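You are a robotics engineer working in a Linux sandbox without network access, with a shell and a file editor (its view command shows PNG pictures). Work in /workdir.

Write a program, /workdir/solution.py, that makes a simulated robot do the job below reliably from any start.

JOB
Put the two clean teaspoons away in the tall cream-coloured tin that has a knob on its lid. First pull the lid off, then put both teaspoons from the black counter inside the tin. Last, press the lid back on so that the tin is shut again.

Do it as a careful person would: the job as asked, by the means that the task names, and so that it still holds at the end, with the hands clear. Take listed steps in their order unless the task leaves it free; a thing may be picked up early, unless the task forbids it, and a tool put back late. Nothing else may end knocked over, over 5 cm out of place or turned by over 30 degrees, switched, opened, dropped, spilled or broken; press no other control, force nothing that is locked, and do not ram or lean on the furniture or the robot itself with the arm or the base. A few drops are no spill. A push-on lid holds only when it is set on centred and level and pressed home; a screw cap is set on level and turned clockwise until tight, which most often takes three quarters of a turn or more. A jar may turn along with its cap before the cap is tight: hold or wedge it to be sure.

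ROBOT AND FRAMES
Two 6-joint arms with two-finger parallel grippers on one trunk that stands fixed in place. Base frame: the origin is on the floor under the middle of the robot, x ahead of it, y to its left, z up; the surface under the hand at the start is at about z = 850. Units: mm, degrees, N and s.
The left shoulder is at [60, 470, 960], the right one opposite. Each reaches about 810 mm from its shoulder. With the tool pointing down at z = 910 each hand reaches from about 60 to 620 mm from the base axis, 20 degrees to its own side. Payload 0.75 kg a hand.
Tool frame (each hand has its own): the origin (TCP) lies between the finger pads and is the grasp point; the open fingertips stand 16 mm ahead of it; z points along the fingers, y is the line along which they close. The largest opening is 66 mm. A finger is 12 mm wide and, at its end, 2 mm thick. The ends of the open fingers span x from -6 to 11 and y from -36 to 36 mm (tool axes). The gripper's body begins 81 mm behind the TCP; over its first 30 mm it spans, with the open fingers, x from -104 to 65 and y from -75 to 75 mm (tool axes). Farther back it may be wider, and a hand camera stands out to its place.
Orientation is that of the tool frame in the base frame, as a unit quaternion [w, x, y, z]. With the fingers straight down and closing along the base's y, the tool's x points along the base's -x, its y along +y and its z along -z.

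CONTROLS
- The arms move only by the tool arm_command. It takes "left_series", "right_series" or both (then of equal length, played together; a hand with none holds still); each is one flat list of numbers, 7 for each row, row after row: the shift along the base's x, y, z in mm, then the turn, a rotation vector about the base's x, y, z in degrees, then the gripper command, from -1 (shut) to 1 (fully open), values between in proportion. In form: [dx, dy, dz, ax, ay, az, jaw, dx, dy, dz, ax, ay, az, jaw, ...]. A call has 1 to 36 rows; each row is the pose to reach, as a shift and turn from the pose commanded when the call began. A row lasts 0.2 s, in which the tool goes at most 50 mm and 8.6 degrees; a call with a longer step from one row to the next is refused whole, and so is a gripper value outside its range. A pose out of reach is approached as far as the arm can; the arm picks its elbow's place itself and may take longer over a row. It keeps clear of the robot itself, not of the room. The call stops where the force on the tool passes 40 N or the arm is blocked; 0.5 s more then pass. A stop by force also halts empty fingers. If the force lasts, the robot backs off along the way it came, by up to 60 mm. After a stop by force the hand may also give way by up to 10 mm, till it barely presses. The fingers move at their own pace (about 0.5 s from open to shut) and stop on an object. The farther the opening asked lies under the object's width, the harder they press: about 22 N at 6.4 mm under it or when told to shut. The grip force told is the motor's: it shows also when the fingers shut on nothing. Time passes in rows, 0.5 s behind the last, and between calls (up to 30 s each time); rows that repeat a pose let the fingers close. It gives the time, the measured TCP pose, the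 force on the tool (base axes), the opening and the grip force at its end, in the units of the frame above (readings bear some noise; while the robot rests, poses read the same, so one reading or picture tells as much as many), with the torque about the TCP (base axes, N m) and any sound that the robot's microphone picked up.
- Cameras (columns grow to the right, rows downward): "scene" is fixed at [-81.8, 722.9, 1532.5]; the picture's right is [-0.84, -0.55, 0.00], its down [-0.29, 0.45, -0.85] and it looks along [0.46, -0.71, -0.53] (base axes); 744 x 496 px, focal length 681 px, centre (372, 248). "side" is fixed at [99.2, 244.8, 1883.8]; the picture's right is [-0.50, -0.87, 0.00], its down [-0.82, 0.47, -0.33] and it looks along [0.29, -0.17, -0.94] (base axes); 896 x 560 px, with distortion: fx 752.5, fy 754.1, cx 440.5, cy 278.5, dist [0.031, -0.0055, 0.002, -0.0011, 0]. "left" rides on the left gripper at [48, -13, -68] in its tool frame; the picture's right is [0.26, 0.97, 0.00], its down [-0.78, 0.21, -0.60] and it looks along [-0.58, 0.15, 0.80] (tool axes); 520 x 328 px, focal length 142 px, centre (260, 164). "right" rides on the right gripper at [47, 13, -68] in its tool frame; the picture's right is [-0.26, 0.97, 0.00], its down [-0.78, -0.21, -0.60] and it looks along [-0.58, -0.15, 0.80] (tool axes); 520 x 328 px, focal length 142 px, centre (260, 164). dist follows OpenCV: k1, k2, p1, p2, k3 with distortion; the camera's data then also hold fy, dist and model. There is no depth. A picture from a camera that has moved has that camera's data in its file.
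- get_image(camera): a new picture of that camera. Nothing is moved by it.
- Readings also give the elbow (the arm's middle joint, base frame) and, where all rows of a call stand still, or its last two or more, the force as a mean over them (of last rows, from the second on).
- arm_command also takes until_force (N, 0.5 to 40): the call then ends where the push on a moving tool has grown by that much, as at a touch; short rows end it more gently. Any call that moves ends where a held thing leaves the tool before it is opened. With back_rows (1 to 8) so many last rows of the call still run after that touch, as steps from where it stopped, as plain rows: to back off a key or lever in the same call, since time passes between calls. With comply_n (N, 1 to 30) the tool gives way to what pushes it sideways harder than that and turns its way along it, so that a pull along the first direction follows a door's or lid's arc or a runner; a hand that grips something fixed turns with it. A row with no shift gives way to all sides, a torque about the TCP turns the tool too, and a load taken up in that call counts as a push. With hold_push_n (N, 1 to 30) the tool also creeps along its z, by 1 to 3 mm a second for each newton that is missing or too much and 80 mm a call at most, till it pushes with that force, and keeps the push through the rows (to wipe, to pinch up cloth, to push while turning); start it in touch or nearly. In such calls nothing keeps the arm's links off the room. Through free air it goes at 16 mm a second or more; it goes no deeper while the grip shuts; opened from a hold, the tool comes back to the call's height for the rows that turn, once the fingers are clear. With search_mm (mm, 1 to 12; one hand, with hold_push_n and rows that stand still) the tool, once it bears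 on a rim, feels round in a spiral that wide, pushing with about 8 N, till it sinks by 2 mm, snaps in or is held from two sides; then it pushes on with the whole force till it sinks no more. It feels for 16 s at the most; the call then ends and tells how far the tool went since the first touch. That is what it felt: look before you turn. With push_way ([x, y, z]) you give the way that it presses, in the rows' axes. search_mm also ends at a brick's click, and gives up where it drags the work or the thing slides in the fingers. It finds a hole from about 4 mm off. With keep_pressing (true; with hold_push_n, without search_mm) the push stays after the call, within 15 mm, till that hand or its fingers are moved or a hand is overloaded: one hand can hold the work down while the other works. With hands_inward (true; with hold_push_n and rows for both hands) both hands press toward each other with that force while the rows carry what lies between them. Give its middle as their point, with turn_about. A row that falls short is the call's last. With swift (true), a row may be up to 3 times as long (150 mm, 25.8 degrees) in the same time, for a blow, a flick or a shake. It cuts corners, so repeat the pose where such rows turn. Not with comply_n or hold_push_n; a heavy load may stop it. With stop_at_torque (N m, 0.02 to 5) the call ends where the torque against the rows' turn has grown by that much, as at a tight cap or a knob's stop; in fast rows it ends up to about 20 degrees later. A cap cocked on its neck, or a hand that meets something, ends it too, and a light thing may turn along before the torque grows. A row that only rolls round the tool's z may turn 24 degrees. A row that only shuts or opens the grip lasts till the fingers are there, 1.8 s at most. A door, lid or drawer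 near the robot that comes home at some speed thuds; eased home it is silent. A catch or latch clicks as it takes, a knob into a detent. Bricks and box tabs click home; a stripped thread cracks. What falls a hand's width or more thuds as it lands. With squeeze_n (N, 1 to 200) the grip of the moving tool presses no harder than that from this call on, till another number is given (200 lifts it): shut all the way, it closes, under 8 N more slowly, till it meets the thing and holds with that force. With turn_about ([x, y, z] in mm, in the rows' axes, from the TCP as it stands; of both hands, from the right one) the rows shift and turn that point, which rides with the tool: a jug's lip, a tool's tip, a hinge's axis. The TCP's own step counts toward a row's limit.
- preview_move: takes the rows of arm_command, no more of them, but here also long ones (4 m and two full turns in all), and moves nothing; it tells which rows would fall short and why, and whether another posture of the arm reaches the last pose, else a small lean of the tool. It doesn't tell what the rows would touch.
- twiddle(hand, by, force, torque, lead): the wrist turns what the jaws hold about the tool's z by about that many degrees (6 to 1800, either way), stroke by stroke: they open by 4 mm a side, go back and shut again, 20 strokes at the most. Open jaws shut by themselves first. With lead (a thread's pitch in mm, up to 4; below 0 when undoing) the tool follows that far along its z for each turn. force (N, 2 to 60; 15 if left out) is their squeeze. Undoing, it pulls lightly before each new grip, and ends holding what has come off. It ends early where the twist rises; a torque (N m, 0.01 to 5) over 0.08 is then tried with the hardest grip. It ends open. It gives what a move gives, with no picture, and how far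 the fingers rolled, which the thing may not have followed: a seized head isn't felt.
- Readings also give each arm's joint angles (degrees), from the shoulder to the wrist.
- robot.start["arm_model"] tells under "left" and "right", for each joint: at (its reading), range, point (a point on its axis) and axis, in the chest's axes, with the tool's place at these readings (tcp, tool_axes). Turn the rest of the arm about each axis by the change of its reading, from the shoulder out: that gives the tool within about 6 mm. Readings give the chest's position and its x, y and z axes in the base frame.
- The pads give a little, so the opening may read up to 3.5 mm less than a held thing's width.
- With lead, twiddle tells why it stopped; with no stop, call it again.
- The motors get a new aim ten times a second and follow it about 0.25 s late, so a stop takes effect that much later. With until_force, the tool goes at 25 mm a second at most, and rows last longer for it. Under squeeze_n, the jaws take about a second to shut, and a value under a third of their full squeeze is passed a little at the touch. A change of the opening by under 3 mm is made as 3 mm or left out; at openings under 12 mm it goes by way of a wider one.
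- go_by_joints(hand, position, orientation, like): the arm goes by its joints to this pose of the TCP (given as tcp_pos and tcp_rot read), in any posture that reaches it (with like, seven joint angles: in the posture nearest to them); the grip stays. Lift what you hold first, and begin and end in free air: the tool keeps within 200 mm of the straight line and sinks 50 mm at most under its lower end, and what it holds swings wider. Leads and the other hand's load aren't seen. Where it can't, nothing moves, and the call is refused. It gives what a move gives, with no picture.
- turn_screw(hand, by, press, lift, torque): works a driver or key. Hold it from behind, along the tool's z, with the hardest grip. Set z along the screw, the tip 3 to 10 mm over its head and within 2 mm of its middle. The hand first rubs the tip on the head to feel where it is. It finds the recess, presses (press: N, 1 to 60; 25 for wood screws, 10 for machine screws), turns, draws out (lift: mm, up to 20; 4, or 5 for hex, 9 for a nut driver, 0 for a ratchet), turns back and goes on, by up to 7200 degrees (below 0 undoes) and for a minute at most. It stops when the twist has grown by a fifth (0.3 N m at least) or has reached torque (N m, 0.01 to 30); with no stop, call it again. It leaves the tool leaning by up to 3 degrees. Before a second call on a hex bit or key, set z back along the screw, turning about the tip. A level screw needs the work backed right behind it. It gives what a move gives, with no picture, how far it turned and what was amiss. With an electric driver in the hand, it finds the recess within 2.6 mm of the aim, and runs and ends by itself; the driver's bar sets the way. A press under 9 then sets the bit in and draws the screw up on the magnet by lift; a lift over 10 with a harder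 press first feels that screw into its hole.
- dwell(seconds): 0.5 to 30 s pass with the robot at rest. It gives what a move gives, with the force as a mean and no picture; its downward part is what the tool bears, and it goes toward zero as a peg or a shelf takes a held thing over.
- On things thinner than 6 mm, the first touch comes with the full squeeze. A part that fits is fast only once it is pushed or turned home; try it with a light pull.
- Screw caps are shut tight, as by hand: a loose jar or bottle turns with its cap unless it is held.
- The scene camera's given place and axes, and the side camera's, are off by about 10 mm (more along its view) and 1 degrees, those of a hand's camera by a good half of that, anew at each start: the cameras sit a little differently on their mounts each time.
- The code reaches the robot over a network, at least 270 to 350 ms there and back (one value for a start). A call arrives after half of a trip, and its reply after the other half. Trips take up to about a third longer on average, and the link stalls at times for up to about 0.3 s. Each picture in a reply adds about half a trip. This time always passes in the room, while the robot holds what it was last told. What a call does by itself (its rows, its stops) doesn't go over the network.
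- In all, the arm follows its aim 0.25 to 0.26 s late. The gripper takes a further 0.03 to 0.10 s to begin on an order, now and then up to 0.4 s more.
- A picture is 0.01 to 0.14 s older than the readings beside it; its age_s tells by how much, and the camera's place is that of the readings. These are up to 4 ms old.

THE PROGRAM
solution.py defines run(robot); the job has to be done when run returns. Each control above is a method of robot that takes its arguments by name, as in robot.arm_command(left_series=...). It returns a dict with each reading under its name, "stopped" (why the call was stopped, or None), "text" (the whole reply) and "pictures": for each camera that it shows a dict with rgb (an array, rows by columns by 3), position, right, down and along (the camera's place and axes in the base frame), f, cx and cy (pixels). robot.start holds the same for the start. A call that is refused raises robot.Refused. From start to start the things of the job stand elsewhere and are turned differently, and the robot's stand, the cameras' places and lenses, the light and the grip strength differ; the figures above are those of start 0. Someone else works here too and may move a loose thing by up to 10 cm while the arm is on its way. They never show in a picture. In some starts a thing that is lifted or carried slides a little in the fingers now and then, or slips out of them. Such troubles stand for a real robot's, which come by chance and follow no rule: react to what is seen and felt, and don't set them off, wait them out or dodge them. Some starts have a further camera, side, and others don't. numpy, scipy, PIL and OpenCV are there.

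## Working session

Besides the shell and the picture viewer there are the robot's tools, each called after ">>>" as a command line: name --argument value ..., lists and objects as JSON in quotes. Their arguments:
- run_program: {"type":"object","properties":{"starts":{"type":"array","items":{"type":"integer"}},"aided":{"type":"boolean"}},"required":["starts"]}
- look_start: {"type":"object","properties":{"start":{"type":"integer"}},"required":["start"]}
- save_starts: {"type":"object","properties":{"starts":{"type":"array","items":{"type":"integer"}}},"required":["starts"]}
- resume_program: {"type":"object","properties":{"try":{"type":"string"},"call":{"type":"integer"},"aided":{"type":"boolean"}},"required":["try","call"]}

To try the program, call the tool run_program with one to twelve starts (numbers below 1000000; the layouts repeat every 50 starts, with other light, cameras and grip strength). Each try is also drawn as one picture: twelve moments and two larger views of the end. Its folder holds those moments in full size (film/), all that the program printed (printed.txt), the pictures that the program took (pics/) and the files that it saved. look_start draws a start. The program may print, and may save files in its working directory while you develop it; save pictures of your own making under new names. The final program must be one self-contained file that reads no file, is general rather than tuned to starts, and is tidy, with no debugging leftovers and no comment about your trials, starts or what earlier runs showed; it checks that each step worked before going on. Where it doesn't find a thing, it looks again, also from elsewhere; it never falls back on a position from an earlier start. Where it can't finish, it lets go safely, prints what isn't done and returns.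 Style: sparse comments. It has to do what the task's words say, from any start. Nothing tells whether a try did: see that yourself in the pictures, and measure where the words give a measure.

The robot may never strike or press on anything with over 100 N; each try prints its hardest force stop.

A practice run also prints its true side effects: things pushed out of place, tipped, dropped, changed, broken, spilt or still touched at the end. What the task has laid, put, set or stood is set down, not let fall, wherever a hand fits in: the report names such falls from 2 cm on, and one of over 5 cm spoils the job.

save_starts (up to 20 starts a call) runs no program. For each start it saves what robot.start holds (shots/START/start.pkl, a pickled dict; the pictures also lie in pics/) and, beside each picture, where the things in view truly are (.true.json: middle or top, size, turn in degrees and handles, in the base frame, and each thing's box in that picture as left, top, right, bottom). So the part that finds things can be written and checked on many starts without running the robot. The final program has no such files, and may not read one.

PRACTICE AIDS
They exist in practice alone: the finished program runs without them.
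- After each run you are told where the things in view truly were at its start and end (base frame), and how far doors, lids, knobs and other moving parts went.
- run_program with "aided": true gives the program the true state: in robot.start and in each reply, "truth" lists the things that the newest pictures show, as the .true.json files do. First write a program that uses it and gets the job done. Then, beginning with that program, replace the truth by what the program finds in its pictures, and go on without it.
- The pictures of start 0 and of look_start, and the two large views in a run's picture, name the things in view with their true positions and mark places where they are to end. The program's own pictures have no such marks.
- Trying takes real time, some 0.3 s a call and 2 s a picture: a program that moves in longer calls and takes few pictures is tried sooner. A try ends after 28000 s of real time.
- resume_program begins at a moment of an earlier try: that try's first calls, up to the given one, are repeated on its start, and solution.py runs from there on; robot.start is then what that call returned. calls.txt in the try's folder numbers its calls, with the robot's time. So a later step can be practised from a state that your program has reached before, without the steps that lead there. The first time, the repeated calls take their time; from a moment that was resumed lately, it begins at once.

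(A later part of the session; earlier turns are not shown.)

```bash
cd /workdir; ls; ls src dev tmp | head -120; wc -l src/*.py; cat build.sh
```

```text
build.sh
dev
mont.py
pics
runs
shots
show.py
solution.py
src
start0
tmp
tools_summ.py
dev:
common.py
e1.py
e10.py
e11.py
e12.py
e13.py
e14.py
e15.py
e16.py
e2.py
e3.py
e4.py
e5.py
e6.py
e7.py
e8.py
e9.py
fingfit.py
h.py
job_v1.py
kin0.py
lg.sh
lib0.py
lib1.py
load.py
model1.py
model5.py
vs.py

src:
a_head.py
b_arm.py
c_view.py
d_spoon.py
dbg.py
e_eye.py
f_room.py
g_plan.py
h_job.py

tmp:
col.py
dbg.txt
fing.pkl
l1.py
l2.py
lay.py
m_right.png
m_scene.png
m_side.png
model1.pkl
p1.py
r1.py
r2.py
r3.py
r4.py
r5.py
r6.py
r7.py
r8.py
s.png
t1.py
t2.py
t3.py
t4.py
tab.py
   66 src/a_head.py
  209 src/b_arm.py
  265 src/c_view.py
   89 src/d_spoon.py
   26 src/dbg.py
  147 src/e_eye.py
   91 src/f_room.py
  174 src/g_plan.py
  216 src/h_job.py
 1283 total
#!/bin/bash
cd /workdir; cat src/a_head.py src/dbg.py $(ls src/[b-y]_*.py) "$@" > solution.py
```

```bash
cd /workdir; cat src/a_head.py src/dbg.py src/b_arm.py
```

```text
"""Put both teaspoons into the cream tin: pull the lid, stow the spoons, press the lid home."""
import itertools
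import math
from dataclasses import dataclass

import cv2
import numpy as np
from scipy import ndimage
from scipy.optimize import least_squares
from scipy.spatial.transform import Rotation

UP = np.array([0.0, 0.0, 1.0])
COUNTER = 850.0
TIN_RADIUS, TIN_HEIGHT = 53.0, 135.0
RIM = COUNTER + TIN_HEIGHT
LID_RADIUS = 56.0
KNOB_RISE = 39.0  # middle of the knob over the lid's lower edge
LID_SHUT = RIM - 14.0  # height of that edge on the shut tin
SPOON_LENGTH = 140.0
FINGERTIP = np.array([3.5, 0.0, 16.0])
MAX_OPENING, SPOON_OPENING, RELEASE_OPENING = 66.0, 32.0, 24.0


class Failure(Exception):
    """A step did not work."""


def unit(v):
    return v / np.linalg.norm(v, axis=-1, keepdims=True)


def turn(vector):
    return Rotation.from_rotvec(vector, degrees=True).as_matrix()


def turn_vector(matrix):
    return Rotation.from_matrix(matrix).as_rotvec(degrees=True)


def heading(degrees):
    return np.array([math.cos(math.radians(degrees)), math.sin(math.radians(degrees)), 0.0])


def bearing(v):
    return math.degrees(math.atan2(v[1], v[0]))


def wrap(degrees):
    return (degrees + 180.0) % 360.0 - 180.0


def at_height(p, z):
    return np.array([p[0], p[1], z], float)


def flat_distance(a, b):
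    return math.hypot(a[0] - b[0], a[1] - b[1])


def tool_axes(azimuth, tilt):
    """Fingers leaning by tilt from straight down toward azimuth, and closing level."""
    z = math.sin(math.radians(tilt)) * heading(azimuth) - math.cos(math.radians(tilt)) * UP
    y = heading(azimuth + 90.0)
    return np.column_stack([np.cross(y, z), y, z])


import pickle
np.set_printoptions(suppress=True, precision=1, linewidth=200)
_LOG = open("dbg.txt", "w")
def log(*a): print(*a, file=_LOG, flush=True)
_N = [0]
def record(eyes, name, picture):
    r = {k: v for k, v in eyes.link.readings.items() if k not in ("pictures", "text")}
    _N[0] += 1
    pickle.dump((name, picture, r, dict(eyes.mounts), dict(eyes.neutral), (eyes.link.count, [a.chain.skew for a in eyes.arms])), open(f"v{_N[0]:03d}_{name}.pkl", "wb"))
    log(f"  view {_N[0]} {name} [{eyes.link.count}]")
def _truth(job, name): return [t for t in job.link.readings.get("truth") or [] if t["name"] == name and "centre" in t]
def check(job, found):
    if isinstance(found, Spoon):
        t = min(_truth(job, "teaspoon"), key=lambda t: flat_distance(t["centre"], found.middle), default=None)
        log("    = spoon", found.middle, round(found.yaw), round(found.match, 2), t and ("err", (found.middle-t["centre"])[:2], round(wrap(found.yaw-t["yaw"]))))
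    else:
        name, dz = ("lid", -22) if found.shape is LID else ("tea canister", 67.5)
        t = _truth(job, name)
        log("    =", name[:3], found.origin, np.degrees(found.axis[:2]), round(found.match, 2), found.support, t and ("err", found.origin-t[0]["centre"]-dz*UP, t[0]["tilt"]))
def spoon_check(job, arm):
    if "truth" not in job.link.robot.start: return
    for cam in job.eyes.fixed[::-1][:1]:
        job.eyes.look(cam)
    mid = arm.p + arm.axes@(arm.load[0]+arm.load[-1])/2; d = unit(arm.axes@(arm.load[0]-arm.load[-1]))
    t = min(_truth(job, "teaspoon"), key=lambda t: np.linalg.norm(t["centre"]-mid), default=None)
    log("    = held spoon", mid, "tilt", round(math.degrees(math.asin(-d[2]))), "tip", arm.p+arm.axes@arm.load[0]-job.room.tin, t and ("err", mid-t["centre"], t["tilt"], t["foot_top_z"]))
class Chain:
    """Kinematics of one arm: shoulder yaw and pitch, elbow bend, and the wrist's roll, bend and roll."""

    LOWEST = np.array([-120.0, -60.0, 14.0, -165.0, 10.0, -168.0])
    HIGHEST = np.array([120.0, 77.0, 150.0, 165.0, 124.0, 168.0])

    def __init__(self, model, chest):
        points = np.array(model["point"]) + chest
        self.shoulder, elbow, wrist = points[1], points[3], points[5]
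        self.upper = np.linalg.norm(elbow - self.shoulder)
        self.fore = np.linalg.norm(wrist - elbow)
        self.hand = np.linalg.norm(np.array(model["tcp"]) + chest - wrist)
        self.skew = np.eye(3)  # from the tool's axes as read to its true ones

    def forward(self, q):
        upper = Rotation.from_euler("ZY", q[..., :2], degrees=True).as_matrix()
        fore = upper @ turn(q[..., 2:3] * [0.0, 1.0, 0.0])
        axes = fore @ Rotation.from_euler("ZYZ", q[..., 3:], degrees=True).as_matrix()
        wrist = self.shoulder + self.upper * upper[..., 2] + self.fore * fore[..., 2]
        return wrist + self.hand * axes[..., 2], axes @ self.skew

    def links(self, p, axes):
        """Elbow and wrist for tool poses; the elbow is NaN out of reach."""
        wrist = p - self.hand * axes @ self.skew[2]
        length = np.linalg.norm(wrist - self.shoulder, axis=-1, keepdims=True)
        line = (wrist - self.shoulder) / length
        along = (self.upper ** 2 - self.fore ** 2 + length ** 2) / (2 * length)
        with np.errstate(invalid="ignore"):
            rise = np.sqrt(self.upper ** 2 - along ** 2)
        return self.shoulder + along * line + rise * unit(UP - line[..., 2:] * line), wrist

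    def inverse(self, p, axes):
        def between(a, b, about):
            return np.degrees(np.arctan2((np.cross(a, b) * about).sum(-1), (a * b).sum(-1)))

        elbow, wrist = self.links(p, axes)
        axes = axes @ self.skew.T
        upper, fore, hand = elbow - self.shoulder, unit(wrist - elbow), axes[..., 2]
        side, bend = unit(np.cross(UP, wrist - self.shoulder)), unit(np.cross(fore, hand))
        return np.stack([between(heading(90.0), side, UP), between(UP, upper, side), between(upper, fore, side),
                         between(side, bend, fore), between(fore, hand, bend), between(bend, axes[..., 1], hand)], -1)

    def reaches(self, p, axes):
        q = self.inverse(p, axes)
        return ((q > self.LOWEST) & (q < self.HIGHEST)).all(-1)


class Link:
    """The robot's controls together with its newest readings."""

    def __init__(self, robot):
        self.robot = robot
        self.readings = dict(robot.start)
        self.sounds = []
        self.count = 0  #D

    def call(self, control, **arguments):
        reply = getattr(self.robot, control)(**arguments)
        self.readings.update(reply)
        if reply.get("heard"):
            self.sounds.append(str(reply["heard"]))
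        self.count += 1  #D
        if reply.get("heard") or reply.get("stopped"): log("  !!", reply.get("heard"), reply.get("stopped"))  #D
        return reply


class Arm:
    """Moves one hand, making up for how far its soft joints trail their command."""

    def __init__(self, link, side):
        self.link, self.side = link, side
        self.chain = Chain(link.readings["arm_model"][side], np.array(link.readings["chest position"], float))
        self.shoulder = self.chain.shoulder
        self.lag = np.array([[0.15, 2.35, 0.8, 0.2, 0.35, 0.2], [-0.15, 0.2, 0.0, -0.2, -0.15, -0.2]])  # falling, rising angle
        self.opening = MAX_OPENING
        self.load = np.zeros((0, 3))  # points of what the hand holds, in the tool frame
        self.command = self.p, self.axes

    def read(self, name):
        return self.link.readings[f"{self.side}_{name}"]

    @property
    def p(self):
        return np.array(self.read("tcp_pos"), float)

    @property
    def axes(self):
        w, x, y, z = self.read("tcp_rot")
        return Rotation.from_quat([x, y, z, w]).as_matrix() @ self.chain.skew

    @property
    def q(self):
        return self.chain.inverse(self.p, self.axes)

    @property
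    def width(self):
        return float(self.read("grip_width"))

    def azimuth(self, point):
        return bearing(point - self.shoulder)

    def unskew(self, change):
        self.chain.skew = self.chain.skew @ change
        self.command = self.command[0], self.command[1] @ change

    def sync(self):
        """Makes the commanded pose known, by commanding the present one in free air."""
        self.command = self.p, self.axes
        self.link.call("go_by_joints", hand=self.side, position=self.read("tcp_pos"),
                       orientation=self.read("tcp_rot"), like=self.read("joint angles"))
        self.report("sync", self.command[0])  #D

    def send(self, poses, **options):
        """Plays commanded poses; False where the robot stopped them."""
        rows, last = [], self.command
        for p, axes in poses:
            swing = turn_vector(axes @ last[1].T)
            count = math.ceil(max(np.linalg.norm(p - last[0]) / 48, np.linalg.norm(swing) / 8.2, 1))
            rows += [(last[0] + (p - last[0]) * k / count, turn(swing * k / count) @ last[1])
                     for k in range(1, count + 1)]
            last = p, axes
        jaw = 2 * self.opening / MAX_OPENING - 1
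        for first in range(0, len(rows), 36):
            part = rows[first:first + 36]
            series = [[*(p - self.command[0]), *turn_vector(axes @ self.command[1].T), jaw] for p, axes in part]
            reply = self.link.call("arm_command", **{f"{self.side}_series": np.ravel(series).tolist()}, **options)
            if reply["stopped"]:
                self.command = self.p, self.axes
                return False
            self.command = part[-1]
        return True

    def weight(self, q):
        """How a posture scales the lag: the shoulder's grows with the reach."""
        upper, fore = np.radians([q[1], q[1] + q[2]])
        reach = self.chain.upper * math.sin(upper) + self.chain.fore * math.sin(fore)
        return np.array([1.0, (reach + 80) / 500, 1.0, 1.0, 1.0, 1.0])

    def follow(self, path, free=True):
        """Runs through joint postures; in free air it learns the lag from where it ends."""
        reference = self.q
        lag = (reference - self.chain.inverse(*self.command)) / self.weight(reference)
        way, poses = np.full(6, -1), []
        if not free or np.abs(lag - self.lag.mean(0)).max() > 2.5:
            lag = np.clip(lag, self.lag[1], self.lag[0])
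        for q in path:
            moved = np.abs(q - reference) > 0.04
            way = np.where(moved, q > reference, way)
            lag = np.where(moved, np.where(q > reference, self.lag[1], self.lag[0]), lag)
            reference = np.where(moved, q, reference)
            poses.append(self.chain.forward(q - lag * self.weight(q)))
        done = self.send(poses)
        if not done and free:
            raise Failure(f"the {self.side} arm was stopped: {self.link.readings['stopped']}")
        if free:
            with open("lag.txt", "a") as f: print(int(self.side == "left"), len(self.load), *np.round(self.q, 2), *way, *np.round(self.q - self.chain.inverse(*self.command), 3), *np.round(path[-1] - path[0], 2), *np.round(self.q - path[-1], 3), *self.read("wrist_force"), file=f)  #D
            error = np.clip(self.q - path[-1], -0.5, 0.5)
            for joint in np.flatnonzero(way >= 0):
                self.lag[way[joint], joint] += 0.5 * error[joint]
            self.lag[0] = np.maximum(self.lag[0], self.lag[1])
        return done

    def line(self, p, axes, step, start=None):
        """Postures along a straight line, easing into its end."""
        p0, axes0 = start or (self.p, self.axes)
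        swing = turn_vector(axes @ axes0.T)
        count = math.ceil(max(np.linalg.norm(p - p0) / step, np.linalg.norm(swing) / 6.0, 1))
        parts = np.append(np.arange(1, count), [count - 0.3, count]) / count
        return self.chain.inverse(p0 + parts[:, None] * (p - p0), turn(parts[:, None] * swing) @ axes0)

    def move(self, p, axes=None, step=20.0, free=True):
        path = self.line(p, self.axes if axes is None else axes, step)
        if np.isnan(path).any():
            raise Failure(f"the {self.side} hand cannot reach {np.round(p).tolist()}")
        done = self.follow(path, free)
        self.report("move", p)  #D
        return done

    def settle(self, p, axes, tolerance=1.0, step=10.0, tries=4):
        for _ in range(tries):
            self.move(p, axes, step)
            if np.linalg.norm(self.p - p) < tolerance:
                return

    def touch_down(self, p, axes, most=16.0):
        """Goes down to a pose and on, until the hand stops sinking."""
        self.move(p + 4 * UP, axes, 5.0, free=False)
        for depth in np.arange(-1.0, most, 3.0):
            before = self.p[2]
            done = self.move(p - depth * UP, axes, free=False)
            if not done or (before - self.p[2] < 1.3 and self.p[2] - p[2] + depth > 2.5):
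                return
        raise Failure(f"the {self.side} hand did not come to rest on the counter")

    def relax(self, share):
        """Stops pushing on what the hand touches; with a share near 1 the arm is about to rise."""
        parts = np.array([0.5, share, share, 0.5, 0.5, 0.5])
        lag = (parts * self.lag[0] + (1 - parts) * self.lag[1]) * self.weight(self.q)
        self.send([self.chain.forward(self.q - lag)] * 2)
        self.report("relax")  #D

    def grip(self, opening, **options):
        self.opening = opening
        self.send([self.command] * 2, **options)
        self.report("grip")  #D

    def report(self, tag, goal=None):  #D
        log(f"[{self.link.count}] {self.side[0]} {tag} t={self.link.readings['t']} p={self.p} err={None if goal is None else self.p - goal} tilt={math.degrees(math.acos(min(1, -self.axes[2, 2]))):.1f} F={self.read('wrist_force')} w={self.width} e={np.round(self.q - self.chain.inverse(*self.command), 2).tolist()}")  #D
```

```bash
cd /workdir; cat src/c_view.py src/d_spoon.py
```

```text
def sample(image, uv):
    """Bilinear values of an image at pixel places (column, row)."""
    if image.ndim == 3:
        return np.stack([sample(image[..., k], uv) for k in range(image.shape[2])], -1)
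    return ndimage.map_coordinates(image, [uv[..., 1], uv[..., 0]], order=1, mode="nearest")


def ramp(value, low, high):
    return np.clip((value - low) / (high - low), 0.0, 1.0)


def grid(*ranges):
    return np.stack(np.meshgrid(*ranges, indexing="ij"), -1)


def disc(radius):
    return cv2.getStructuringElement(cv2.MORPH_ELLIPSE, (2 * radius + 1,) * 2)


class View:
    """A picture with its camera, and colours told relative to the black counter."""

    def __init__(self, picture, pose=None):
        given = np.array(picture["position"], float), np.column_stack([picture[k] for k in ("right", "down", "along")])
        self.position, self.axes = pose or given
        self.focal = np.array([picture["f"], picture.get("fy", picture["f"])], float)
        self.centre = np.array([picture["cx"], picture["cy"]], float) - 0.5
        self.dist = picture.get("dist")
        self.rgb = cv2.GaussianBlur(np.asarray(picture["rgb"], np.float32), (0, 0), 0.6) + 4.0
        self.size = np.array(self.rgb.shape[1::-1])
        self.hidden = np.zeros(self.rgb.shape[:2], np.uint8)
        self.fillings = {}
        self.name, self.tool = None, None  # the camera, and the pose of the hand that carries it

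    def unskew(self, change):
        p, axes = self.tool
        swing = axes @ change @ axes.T
        self.position, self.axes, self.tool = p + swing @ (self.position - p), swing @ self.axes, (p, axes @ change)

    def project(self, points):
        local = (points - self.position) @ self.axes
        xy = local[..., :2] / np.maximum(local[..., 2:], 1.0)
        if self.dist is not None:
            k1, k2, p1, p2, k3 = self.dist
            x, y = xy[..., 0], xy[..., 1]
            r2 = np.minimum(x * x + y * y, 1.5)
            gain = 1 + r2 * (k1 + r2 * (k2 + r2 * k3))
            xy = np.stack([x * gain + 2 * p1 * x * y + p2 * (r2 + 2 * x * x),
                           y * gain + 2 * p2 * x * y + p1 * (r2 + 2 * y * y)], -1)
        return self.centre + self.focal * xy

    def ground(self, uv, height):
        """Where the rays through pixels meet a level plane; far away for those that miss it."""
        xy = (uv - self.centre) / self.focal
        rays = np.concatenate([xy, np.ones_like(xy[..., :1])], -1) @ self.axes.T
        return self.position + rays * (height - self.position[2]) / np.minimum(rays[..., 2:], -1e-3)

    def pixel(self, point):
        """Width of a pixel at a place."""
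        return max((point - self.position) @ self.axes[:, 2], 20.0) / self.focal[0]

    def filled(self, radius):
        """Brightness with dark streaks filled in, such as polished steel shows."""
        if radius not in self.fillings:
            self.fillings[radius] = cv2.morphologyEx(self.bright, cv2.MORPH_CLOSE, disc(radius))
        return self.fillings[radius]

    def shows(self, uv):
        inside = ((uv > 1) & (uv < self.size - 2)).all(-1)
        cell = np.clip(np.rint(uv), 0, self.size - 1).astype(int)
        return inside & (self.hidden[cell[..., 1], cell[..., 0]] == 0)

    def paint(self, mask, points, value=1):
        """Fills the outline of a convex set of points, cut off just ahead of the camera."""
        depth = (points - self.position) @ self.axes[:, 2] - 3.0
        ahead, behind = points[depth > 0], points[depth <= 0]
        if len(ahead):
            part = depth[depth > 0][:, None] / (depth[depth > 0][:, None] - depth[depth <= 0])
            cuts = ahead[:, None] + part[..., None] * (behind - ahead[:, None])
            uv = np.clip(self.project(np.vstack([ahead, cuts.reshape(-1, 3)])), -3e4, 3e4)
            cv2.fillConvexPoly(mask, cv2.convexHull(np.rint(uv).astype(np.int32)), value)

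    def balance(self, fallback=None):
        """Takes the counter's colour as the neutral dark; then maps brightness and hues."""
        uv = grid(np.arange(3.0, self.size[0], 6), np.arange(3.0, self.size[1], 6)).reshape(-1, 2)
        spots = self.ground(uv, COUNTER)
        uv = uv[self.shows(uv) & (np.abs(spots[:, 0] - 590) < 220) & (np.abs(spots[:, 1]) < 650)]
        self.neutral = fallback
        if len(uv) > 200 or fallback is None:
            colours = sample(self.rgb, uv) if len(uv) else self.rgb.reshape(-1, 3)
            level = colours.mean(1)
            self.neutral = np.median(colours[level <= 1.7 * np.percentile(level, 15)], axis=0)
        relative = cv2.GaussianBlur(self.rgb, (0, 0), 0.7) / self.neutral
        self.bright = (self.rgb / self.neutral).mean(2)
        self.warm = np.log(relative[..., 0] / relative[..., 2])
        self.green = 0.5 * np.log(relative[..., 1] ** 2 / (relative[..., 0] * relative[..., 2]))
        self.maps = {
            "cream": ramp(self.bright, 1.35, 2.0) * ramp(self.warm, 0.03, 0.1) * ramp(self.warm, 0.5, 0.36),
            "wood": ramp(self.warm, 0.3, 0.55) * ramp(self.bright, 0.5, 0.8),
        }
        return self


def revolve(profile, lift=0.0):
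    """Points of a convex body of revolution from (radius, height) pairs."""
    angles = np.radians(np.arange(0, 360, 5.0))
    return np.vstack([np.column_stack([r * np.cos(angles), r * np.sin(angles), np.full(len(angles), z + lift)])
                      for r, z in profile])


BODY = [(48.0, 0.0), (51.5, 2.0), (53.0, 6.0), (53.0, TIN_HEIGHT)]
CAP = [(56.0, 0.0), (55.3, 14.0), (54.0, 17.0), (51.0, 19.5), (45.0, 22.0), (35.0, 24.0), (20.0, 25.5), (5.0, 26.0)]
STEM = [(4.5, 27.0), (4.5, 34.0)]
KNOB = [(5.0, 34.0), (9.0, 36.5), (10.0, 39.0), (9.0, 42.0), (5.0, 44.0)]


def lid_parts(lift=0.0):
    return [("cream", revolve(CAP, lift)), ("wood", revolve(STEM, lift)), ("wood", revolve(KNOB, lift))]


# Shapes are lists of coloured convex parts, later ones in front. A tin's origin is the middle of its rim.
LID = lid_parts()
SHUT_TIN = [("cream", revolve(BODY, -TIN_HEIGHT))] + lid_parts(LID_SHUT - RIM)
OPEN_TIN = [("cream", revolve(BODY, -TIN_HEIGHT)), ("dark", revolve([(TIN_RADIUS - 1.0, 0.0)]))]


class Round:
    """Pose of a body of revolution, fitted to its outline in a view."""

    def __init__(self, shape, origin, axis=UP):
        self.shape, self.origin, self.axis = shape, np.array(origin, float), unit(np.array(axis, float))
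        self.match, self.support = 0.0, 0

    def frame(self):
        first = unit(np.cross([0.0, 1.0, 0.0], self.axis))
        return np.column_stack([first, np.cross(self.axis, first), self.axis])

    def parts(self):
        frame = self.frame()
        return [(colour, self.origin + points @ frame.T) for colour, points in self.shape]

    def outline(self, view):
        """Visible borders of the coloured parts: their points, outward normals and colours."""
        borders, hulls = [], []
        for colour, points in self.parts():
            points = points[(points - view.position) @ view.axes[:, 2] > 8.0]
            if len(points) < 3:
                continue
            uv = view.project(points)
            order = cv2.convexHull(uv.astype(np.float32), returnPoints=False).ravel()
            edges = uv[np.roll(order, -1)] - uv[order]
            lengths = np.linalg.norm(edges, axis=1) + 1e-9
            normals = edges[:, ::-1] * [1.0, -1.0] / lengths[:, None]
            ends = np.cumsum(lengths)
            stations = np.arange(0.0, ends[-1], max(2.0, ends[-1] / 160))
            edge = np.searchsorted(ends, stations)
            depth = (points - view.position) @ view.axes[:, 2]
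            a, b = order[edge], np.roll(order, -1)[edge]
            part = 1 - (ends[edge] - stations) / lengths[edge]
            part = part * depth[a] / (part * depth[a] + (1 - part) * depth[b])
            borders.append((points[a] + part[:, None] * (points[b] - points[a]), normals[edge]))
            hulls.append((colour, normals, (normals * uv[order]).sum(1)))
        if not borders:
            return np.zeros((0, 3)), np.zeros((0, 2)), np.zeros(0, str)
        points, normals = (np.vstack(column) for column in zip(*borders))
        uv = view.project(points)
        sides = []
        for offset in (-0.3, 0.3, -3.0):
            colours = np.full(len(uv), "", "U5")
            for colour, hull_normals, limits in hulls:
                colours[((uv + offset * normals) @ hull_normals.T <= limits).all(1)] = colour
            sides.append(colours)
        inner, outer, deep = sides
        mouth = (inner == "dark") & (outer == "cream")
        normals = np.where(mouth[:, None], -normals, normals)
        colours = np.where(mouth, outer, inner)
        wide = np.where(mouth, self._covered(hulls[0], uv - 4.0 * normals), deep != "dark")
        keep = (inner != outer) & (colours != "dark") & wide & view.shows(uv + 2 * normals) & view.shows(uv - 2 * normals)
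        return points[keep], normals[keep], colours[keep]

    @staticmethod
    def _covered(hull, uv):
        return (uv @ hull[1].T <= hull[2]).all(1)

    @staticmethod
    def _edges(view, uv, normals, colours, reach):
        """Offset along each normal to where its colour ends, and how plain that step is."""
        step = max(0.25, reach / 12)
        half = max(4, int(0.5 * reach / step))
        offsets = np.arange(-reach / step - half, reach / step + half + 0.5) * step
        places = uv[:, None] + normals[:, None] * offsets[:, None]
        values = np.zeros(places.shape[:2])
        for colour, image in view.maps.items():
            values[colours == colour] = sample(image, places[colours == colour])
        total = np.cumsum(values, axis=1)
        middle = offsets[half:-half] + step / 2
        fall = (2 * total[:, half:-half] - total[:, :-2 * half] - total[:, 2 * half:]) / half
        fall = fall * view.shows(places[:, half:-half] + normals[:, None] * half * step / 2)
        strength = fall.max(1)
        if reach <= 3:
            rgb = sample(view.rgb, places)
            fall = np.linalg.norm(rgb[:, :-2 * half] - rgb[:, 2 * half:], axis=2) * (fall > 0.15 * strength[:, None])
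            middle = middle - step / 2
        weight = np.maximum(fall - 0.8 * fall.max(1, keepdims=True), 0) + 1e-9
        return (weight * middle).sum(1) / weight.sum(1), strength

    def fit(self, view, slack, rise=12.0, lean=4.0):
        """Refines the pose, thought good to slack sideways, rise in height and lean in degrees."""
        origin, frame = self.origin.copy(), self.frame()
        prior = np.diag(1.0 / np.array([slack, slack, rise, lean, lean]) ** 2)
        state = np.zeros(5)
        first = min(36.0, 1.5 * slack * view.focal[0] / max(np.linalg.norm(origin - view.position) - 30, 50.0))
        for reach in np.maximum(first * np.array([1, 1, 0.7, 0.5, 0.35, 0.2, 0, 0, 0]), [4] * 6 + [2.5] * 3):
            points, normals, colours = self.outline(view)
            self.match, self.support = 0.0, len(points)
            if len(points) < 12:
                break
            uv = view.project(points)
            offsets, strength = self._edges(view, uv, normals, colours, reach)
            nudges = [*np.eye(3), *(math.radians(1) * np.cross(frame[:, k], points - self.origin) for k in (0, 1))]
            jacobian = np.column_stack([((view.project(points + 0.1 * d) - uv) * normals).sum(1) * 10 for d in nudges])
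            change, spread = np.zeros(5), max(0.6, reach / 4)
            for _ in range(6):
                weights = ramp(strength, 0.1, 0.4) / (1 + ((offsets - jacobian @ change) / spread) ** 2) / (4 * spread ** 2)
                normal = jacobian.T @ (jacobian * weights[:, None]) + prior
                change = np.linalg.solve(normal, jacobian.T @ (weights * offsets) - prior @ state)
            state += change
            self.origin, self.axis = origin + state[:3], turn(frame[:, :2] @ state[3:]) @ frame[:, 2]
            self.match = float(np.mean((strength > 0.15) & (np.abs(offsets - jacobian @ change) < 1.3)))
            self.residual = (offsets - jacobian @ change, strength, points, normals, colours)  #D
        return self

    def cover(self, view):
        """The share of the cream surface that the view shows, and how much of that is cream there."""
        mask = np.zeros_like(view.hidden)
        for colour, points in self.parts():
            view.paint(mask, points, int(colour == "cream"))
        seen = (mask > 0) & (view.hidden == 0)
        if not seen.any():
            return 0.0, 0.0
        whole = view.project(np.vstack([points for _, points in self.parts()]))
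        return float(view.shows(whole).mean()), float(view.maps["cream"][seen].mean())

    def fits(self, view):
        return self.match > 0.55 and self.support > 40 and self.cover(view)[1] > 0.45


def find_round(view, shape, height):
    """The best fit of a shape, standing with its origin at that height, to the view's cream patches."""
    mask = cv2.morphologyEx(((view.maps["cream"] > 0.4) & (view.hidden == 0)).astype(np.uint8), cv2.MORPH_OPEN,
                            np.ones((3, 3), np.uint8))
    _, _, stats, centres = cv2.connectedComponentsWithStats(mask)
    middle = height + shape[0][1][:, 2].min() / 2 + shape[0][1][:, 2].max() / 2
    best = None
    for area, centre in zip(stats[1:, cv2.CC_STAT_AREA], view.ground(centres[1:], middle)):
        area = area * (((centre - view.position) @ view.axes[:, 2]) / view.focal[0]) ** 2
        if 300 < centre[0] < 850 and abs(centre[1]) < 700 and 1500 < area < 60000:
            found = Round(shape, at_height(centre, height)).fit(view, 40.0)
            found = Round(shape, at_height(view.ground(view.project(found.origin), height), height)).fit(view, 15.0)
            if found.fits(view) and found.cover(view)[0] > 0.5 and abs(found.origin[2] - height) < 45:
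                if best is None or found.match * found.support > best.match * best.support:
                    best = found
    return best


def spoon_height(station):
    """Height over the counter of a lying spoon, so far from the end of its handle."""
    return np.interp(station, [0, 20, 50, 80, 95, 118, 140], [2.0, 1.5, 6.0, 12.0, 12.0, 9.0, 7.0])


def spoon_outline():
    """Border points of a spoon about its middle, their outward normals and the room inside them."""
    stations = np.arange(6.0, 92, 7)
    widths = np.interp(stations, [10, 25, 40, 55, 70, 90], [5.25, 4.7, 4.0, 3.4, 2.9, 2.5])
    angles = np.radians(np.arange(-135.0, 136, 18))
    places = np.vstack([[[0, 2], [0, -2]], np.column_stack([stations, widths]), np.column_stack([stations, -widths]),
                        np.column_stack([118 + 22 * np.cos(angles), 14.5 * np.sin(angles)])])
    normals = np.vstack([[[-1, 0]] * 2, [[0, 1]] * len(stations), [[0, -1]] * len(stations),
                         unit(np.column_stack([np.cos(angles) / 22, np.sin(angles) / 14.5]))])
    points = np.column_stack([places - [SPOON_LENGTH / 2, 0.0], spoon_height(places[:, 0])])
    room = np.concatenate([[6.0, 6.0], widths, widths, np.full(len(angles), 6.0)])
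    return points, np.column_stack([normals, np.zeros(len(normals))]), room


class Spoon:
    """A spoon lying on the counter: its middle, and its bearing from handle to bowl."""

    POINTS, NORMALS, ROOM = spoon_outline()
    BOWL = POINTS[:, 0] > 26

    def __init__(self, middle, yaw, match=0.0):
        self.middle, self.yaw, self.match = at_height(middle, COUNTER), float(yaw), match

    def place(self, station):
        return self.middle + (station - SPOON_LENGTH / 2) * heading(self.yaw)

    def spine(self):
        stations = np.linspace(0.0, SPOON_LENGTH, 15)
        return self.place(stations[:, None]) + spoon_height(stations)[:, None] * UP

    @classmethod
    def levels(cls, view, poses, gap):
        """For poses (x, y, yaw): the brightness just inside and outside each border point, and which ones show."""
        local = np.stack([cls.POINTS - cls.NORMALS * np.minimum(cls.ROOM, gap)[:, None], cls.POINTS + cls.NORMALS * gap])
        origins = np.column_stack([poses[:, :2], np.full(len(poses), COUNTER)])
        uv = view.project(np.einsum("nij,skj->snki", turn(poses[:, 2:] * UP), local) + origins[:, None])
        streak = round(3.5 / view.pixel(origins[0]))
        return *np.log(sample(view.filled(min(streak, 6)), uv)), view.shows(uv).all(0)

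    @classmethod
    def matches(cls, view, poses, unseen=0.3):
        inner, outer, shown = cls.levels(view, poses, 5.0)
        plain = ramp(inner - outer, 0.05, 0.5) * ramp(outer - np.median(outer, axis=1, keepdims=True), 0.8, 0.4)
        plain = np.where(shown, plain, unseen)
        return np.minimum(plain[:, cls.BOWL].mean(1), plain[:, ~cls.BOWL].mean(1)) * (shown.mean(1) > 0.3)

    @classmethod
    def fitted(cls, view, pose, unseen=0.3):
        pixel = view.pixel(at_height(pose, COUNTER))
        for stride in (3.0, 2.0, 1.0, 0.5):
            poses = pose + stride * grid(*[np.arange(-2, 3)] * 3).reshape(-1, 3)
            inner, outer, shown = cls.levels(view, poses, max(1.5 * pixel, 1.2 + stride))
            pose = poses[np.argmax((np.tanh(inner - outer) * shown).sum(1) / np.maximum(shown.sum(1), 12))]
        return cls(pose, pose[2], float(cls.matches(view, pose[None], unseen)[0]))

    def refitted(self, view):
        """The same spoon in a close view that may show only a part of it."""
        return self.fitted(view, np.array([*self.middle[:2], self.yaw]), unseen=0.9)


def find_spoons(view):
    """Spoons in a view, best first: bright spots of a bowl's size from which a handle leads away."""
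    spots = grid(np.arange(220.0, 900, 3), np.arange(-750.0, 750, 3), [COUNTER + 9])[:, :, 0]
    uv = view.project(spots)
    level = np.log(sample(view.bright, uv))
    spot = ndimage.gaussian_filter(level, 2.5) - ndimage.gaussian_filter(ndimage.grey_opening(level, 15), 2.5)
    spot *= view.shows(uv) & (np.linalg.norm(spots - view.position, axis=2) < 3.0 * view.focal[0])
    peaks = np.argwhere((spot == ndimage.maximum_filter(spot, 7)) & (spot > 0.25))
    spoons = []
    for i, j in sorted(peaks, key=lambda peak: -spot[tuple(peak)])[:40]:
        poses = grid([-5.0, 0, 5], [-5.0, 0, 5], np.arange(0.0, 360, 4)).reshape(-1, 3)
        poses[:, :2] += spots[i, j, :2] - 48 * turn(poses[:, 2:] * UP)[:, :2, 0]
        matches = Spoon.matches(view, poses)
        if matches.max() > 0.45:
            spoons.append(Spoon.fitted(view, poses[np.argmax(matches)]))
    return distinct([spoon for spoon in spoons if spoon.match > 0.55], 20.0)


def distinct(spoons, apart):
    kept = []
    for spoon in sorted(spoons, key=lambda spoon: -spoon.match):
        if all(flat_distance(spoon.middle, other.middle) > apart for other in kept):
            kept.append(spoon)
    return kept
```

```bash
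cd /workdir; cat src/e_eye.py src/f_room.py
```

```text
def box(xs, ys, zs):
    return grid(xs, ys, zs).reshape(-1, 3).astype(float)


def finger_hull(opening, side):
    points = np.vstack([box([-2, 9], [-0.5, 2.5], [16.5]), box([-12, 15], [1.5, 15], [-10]),
                        box([-23, 22], [4, 45], [-42]), box([-36, 27], [6, 52], [-81])])
    return (points + [0.0, opening / 2, 0.0]) * [1.0, side, 1.0]


# Convex blocks of the hand behind its fingers, in the tool frame.
HAND_BLOCKS = [box([-42, 42], [-75, 75], [-81, -118]), box([30, 65], [-30, 30], [-66, -105]),
               box([-108, -40], [-28, 28], [-96, -160]), box([-45, 45], [-45, 45], [-118, -235])]
BALL = unit(np.delete(box(*[[-1, 0, 1]] * 3), 13, axis=0))


def finger_edges(opening):
    """Points on the fingers' edges as the hand's camera sees them, and each edge's direction."""
    points, directions = [], []
    for side in (1.0, -1.0):
        def place(*p):
            return (np.array(p) + [0.0, opening / 2, 0.0]) * [1.0, side, 1.0]

        outer, front, back = place(8.15, 1.69, 16.0), place(8.22, 0.25, 16.0), place(-1.32, 0.06, 15.47)
        for start, end, parts in ((outer + [4.62, 9.68 * side, -22.0], outer, np.linspace(0.0, 0.9, 10)),
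                                  (front, back, np.linspace(0.25, 0.75, 4)),
                                  (back, back + [-16.2, 4.5 * side, -45.0], np.linspace(0.06, 1.0, 14))):
            points.append(start + parts[:, None] * (end - start))
            directions.append(np.tile(side * unit(end - start), (len(parts), 1)))
    return np.vstack(points), np.vstack(directions)


class Eyes:
    """Takes pictures; knows where the hands' cameras really sit and what the robot hides."""

    def __init__(self, link, arms):
        self.link, self.arms = link, arms
        pictures = link.readings["pictures"]
        self.fixed = [name for name in ("scene", "side") if name in pictures]
        self.neutral, self.mounts = {}, {}
        for arm in arms:
            view = View(pictures[arm.side])
            self.mounts[arm.side] = arm.axes.T @ (view.position - arm.p), arm.axes.T @ view.axes

    def picture(self, name):
        return self.link.call("get_image", camera=name)["pictures"][name]

    def look(self, name, picture=None):  #D
    #F def look(self, name):
        picture = picture or self.picture(name)  #D
        #F picture = self.picture(name)
        record(self, name, picture)  #D
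        pose = None
        for arm in self.arms:
            if arm.side == name:
                pose = arm.p + arm.axes @ self.mounts[name][0], arm.axes @ self.mounts[name][1]
        view = View(picture, pose)
        view.name = name
        view.tool = next(((arm.p, arm.axes) for arm in self.arms if arm.side == name), None)
        for arm in self.arms:
            parts = [finger_hull(arm.width, side) for side in (1, -1)]
            if arm.side != name:
                parts = [part + 14.0 * np.sign(part - part.mean(0)) for part in parts + HAND_BLOCKS]
            for part in parts:
                view.paint(view.hidden, arm.p + part @ arm.axes.T)
            if arm.side != name:
                joints = [arm.shoulder - 110 * UP, arm.shoulder, *arm.chain.links(arm.p, arm.axes)]
                for ends in zip(joints, joints[1:]):
                    view.paint(view.hidden, np.vstack([end + 62 * BALL for end in ends]))
        view.hidden = cv2.dilate(view.hidden, np.ones((3, 3), np.uint8))
        view.balance(self.neutral.get(name))
        self.neutral[name] = view.neutral
        return view

    def calibrate(self, arm):
        """Fits the camera's mount to the edges of the fingers, seen against the wall at three openings."""
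        shots = []
        for opening in (23.0, 43.0, MAX_OPENING):
            arm.grip(opening)
            picture = self.picture(arm.side)
            view = View(picture)
            shots.append((view, view.rgb.max(2), *finger_edges(arm.width)))
        position, axes = self.mounts[arm.side]

        def mount(state):
            return position + axes @ state[:3], axes @ turn(state[3:])

        def edges(shot, state):
            view, _, points, directions = shot
            view.position, view.axes = mount(state)
            uv = view.project(points)
            along = unit(view.project(points + 0.1 * directions) - uv)
            return uv, along[:, ::-1] * [-1.0, 1.0]

        def contrast(state):
            total = 0.0
            for shot in shots[::2]:
                uv, normals = edges(shot, state)
                total += np.clip(sample(shot[1], uv + 3 * normals) - sample(shot[1], uv - 3 * normals), -40, 40).mean()
            return total

        shifts = grid(np.arange(-14.0, 15, 2), np.arange(-14.0, 15, 2), np.arange(-24.0, 25, 3), [0], [0], [0])
        state = max(shifts.reshape(-1, 6), key=contrast)
        prior = np.diag(0.25 / np.array([8.0, 8.0, 16.0, 0.9, 0.9, 0.9]) ** 2)
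        for reach in (8, 6, 5, 4, 3, 2, 2):
            rows, offsets, plain = [], [], []
            for shot in shots:
                uv, normals = edges(shot, state)
                steps = np.arange(-reach - 1, reach + 1.01, 0.25)
                values = sample(shot[1], uv[:, None] + normals[:, None] * steps[:, None])
                rise = values[:, 8:] - values[:, :-8]
                weight = np.maximum(rise - 0.7 * rise.max(1, keepdims=True), 0) + 1e-9
                offsets.append(weight @ steps[4:-4] / weight.sum(1))
                plain.append(rise.max(1) > 20)
                rows.append(np.column_stack([((edges(shot, state + 0.01 * e)[0] - uv) * normals).sum(1) * 100
                                             for e in np.eye(6)]))
            rows, offsets, plain = np.vstack(rows), np.concatenate(offsets), np.concatenate(plain)
            change = np.zeros(6)
            for _ in range(5):
                weights = plain / (1 + ((offsets - rows @ change) / (reach / 6)) ** 2)
                change = np.linalg.solve(rows.T @ (rows * weights[:, None]) + prior,
                                         rows.T @ (weights * offsets) - prior @ state)
            state = state + change
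        match = np.mean(plain & (np.abs(offsets - rows @ change) < 0.7))
        log("calibrate", arm.side, state, round(match, 2))  #D
        if match > 0.55:
            self.mounts[arm.side] = mount(state)
        return match > 0.55


def hand_skew(sightings):
    """The turn from a hand's axes as read to its true ones that makes its views of the upright tin agree."""
    def misfit(state):
        skew, errors = turn(state[:3]), [state[:3] / 4]
        for view, tin in sightings:
            p, axes = view.tool
            change = axes @ skew @ axes.T
            ray = change @ (tin.origin - view.position)
            error = p + change @ (tin.origin - p) - at_height(state[3:], RIM)
            along = error @ unit(ray)
            errors += [(error - along * unit(ray)) / 3, [along / (0.03 * np.linalg.norm(ray))],
                       np.degrees((change @ tin.axis)[:2]) / 2.5]
        return np.concatenate(errors)

    return turn(least_squares(misfit, [0.0, 0.0, 0.0, *sightings[0][1].origin[:2]], loss="soft_l1").x[:3])


def surface(corners, spacing=16.0):
    """Points all over the faces of a box."""
    low, high = corners.min(0), corners.max(0)
    points = box(*(np.linspace(a, b, math.ceil((b - a) / spacing) + 1) for a, b in zip(low, high)))
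    return points[((points == low) | (points == high)).any(1)]


HAND = np.vstack([surface(block) for block in HAND_BLOCKS])


def finger_points(opening):
    rings = np.stack([finger_hull(opening, side).reshape(4, 4, 3) for side in (1, -1)])
    parts = np.linspace(0.0, 1.0, 4)[:, None, None, None, None]
    return ((1 - parts) * rings[:, :-1] + parts * rings[:, 1:]).reshape(-1, 3)


def placed(points, p, axes):
    """Points of the tool frame in the base frame, for one pose or many."""
    return p[..., None, :] + points @ np.swapaxes(axes, -1, -2)


def post_gap(points, centre, radius, top, hollow=False):
    """Distance from a cylinder that stands on the counter."""
    out = np.linalg.norm(points[..., :2] - centre[:2], axis=-1) - radius
    return np.hypot(out if hollow else np.maximum(out, 0), np.maximum(points[..., 2] - top, 0))


def rod_gap(points, a, b):
    part = np.clip((points - a) @ (b - a) / ((b - a) @ (b - a)), 0, 1)
    return np.linalg.norm(points - a - part[..., None] * (b - a), axis=-1)


class Room:
    """What is in the way: the tin, its lid, and all space through which no view has seen bare counter."""

    CELL = 8.0

    def __init__(self):
        self.cells = grid(np.arange(272.0, 900, self.CELL), np.arange(-800.0, 801, self.CELL),
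                          np.arange(COUNTER + 4, COUNTER + 165, self.CELL))
        self.seen, self.empty = np.zeros((2, *self.cells.shape[:3]), bool)
        self.space = np.zeros(self.cells.shape[:2])  # radius of bare counter that one view showed about each place
        self.distance = None
        self.tin = None
        self.lid = None  # its lower edge's middle, while it is not in a hand

    def carve(self, view):
        thing = (view.bright > 1.7) | (np.abs(view.warm) > 0.3) | (np.abs(view.green) > 0.12)
        thing = cv2.morphologyEx(thing.astype(np.uint8), cv2.MORPH_OPEN, disc(1)) | view.hidden
        thing = cv2.morphologyEx(thing, cv2.MORPH_CLOSE, disc(6))
        _, patches, stats, _ = cv2.connectedComponentsWithStats(1 - thing)
        thing = cv2.dilate(thing | (stats[patches, cv2.CC_STAT_AREA] < 1200), disc(2))
        uv = view.project(self.cells)
        shown = view.shows(uv)
        cell = np.rint(uv[shown]).astype(int)
        empty = np.zeros_like(shown)
        empty[shown] = thing[cell[:, 1], cell[:, 0]] == 0
        self.seen |= shown
        self.empty |= empty
        self.space = np.maximum(self.space, self.CELL * ndimage.distance_transform_edt(np.pad(empty[..., 0], 1))[1:-1, 1:-1])
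        self.distance = None

    def forget(self, centre, radius):
        self.empty[post_gap(self.cells, centre, radius, np.inf) == 0] = True
        self.distance = None

    def clutter(self):
        """Cells of the things that stand up from the counter."""
        filled = np.logical_and.accumulate(self.seen & ~self.empty, axis=2)
        return filled & ndimage.binary_opening(filled[..., 3], np.ones((2, 2)))[..., None]

    def bare_spots(self, radius):
        spots = self.cells[::2, ::2, 0][self.space[::2, ::2] >= radius]
        return spots - 4 * UP

    def clutter_gap(self, points):
        if self.distance is None:
            self.distance = (ndimage.distance_transform_edt(~self.clutter()) - 0.5) * self.CELL
        inside = np.clip(points, self.cells[0, 0, 0], self.cells[-1, -1, -1])
        cell = np.rint((inside - self.cells[0, 0, 0]) / self.CELL).astype(int)
        gap = np.hypot(self.distance[cell[..., 0], cell[..., 1], cell[..., 2]], np.linalg.norm(points - inside, axis=-1))
        if self.lid is not None:
            gap = np.minimum(gap, post_gap(points, self.lid, LID_RADIUS, self.lid[2] + 24))
            gap = np.minimum(gap, post_gap(points, self.lid, 10.0, self.lid[2] + 44))
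        return gap

    def gap(self, points):
        gap = self.clutter_gap(points)
        return gap if self.tin is None else np.minimum(gap, post_gap(points, self.tin, TIN_RADIUS, RIM))
```

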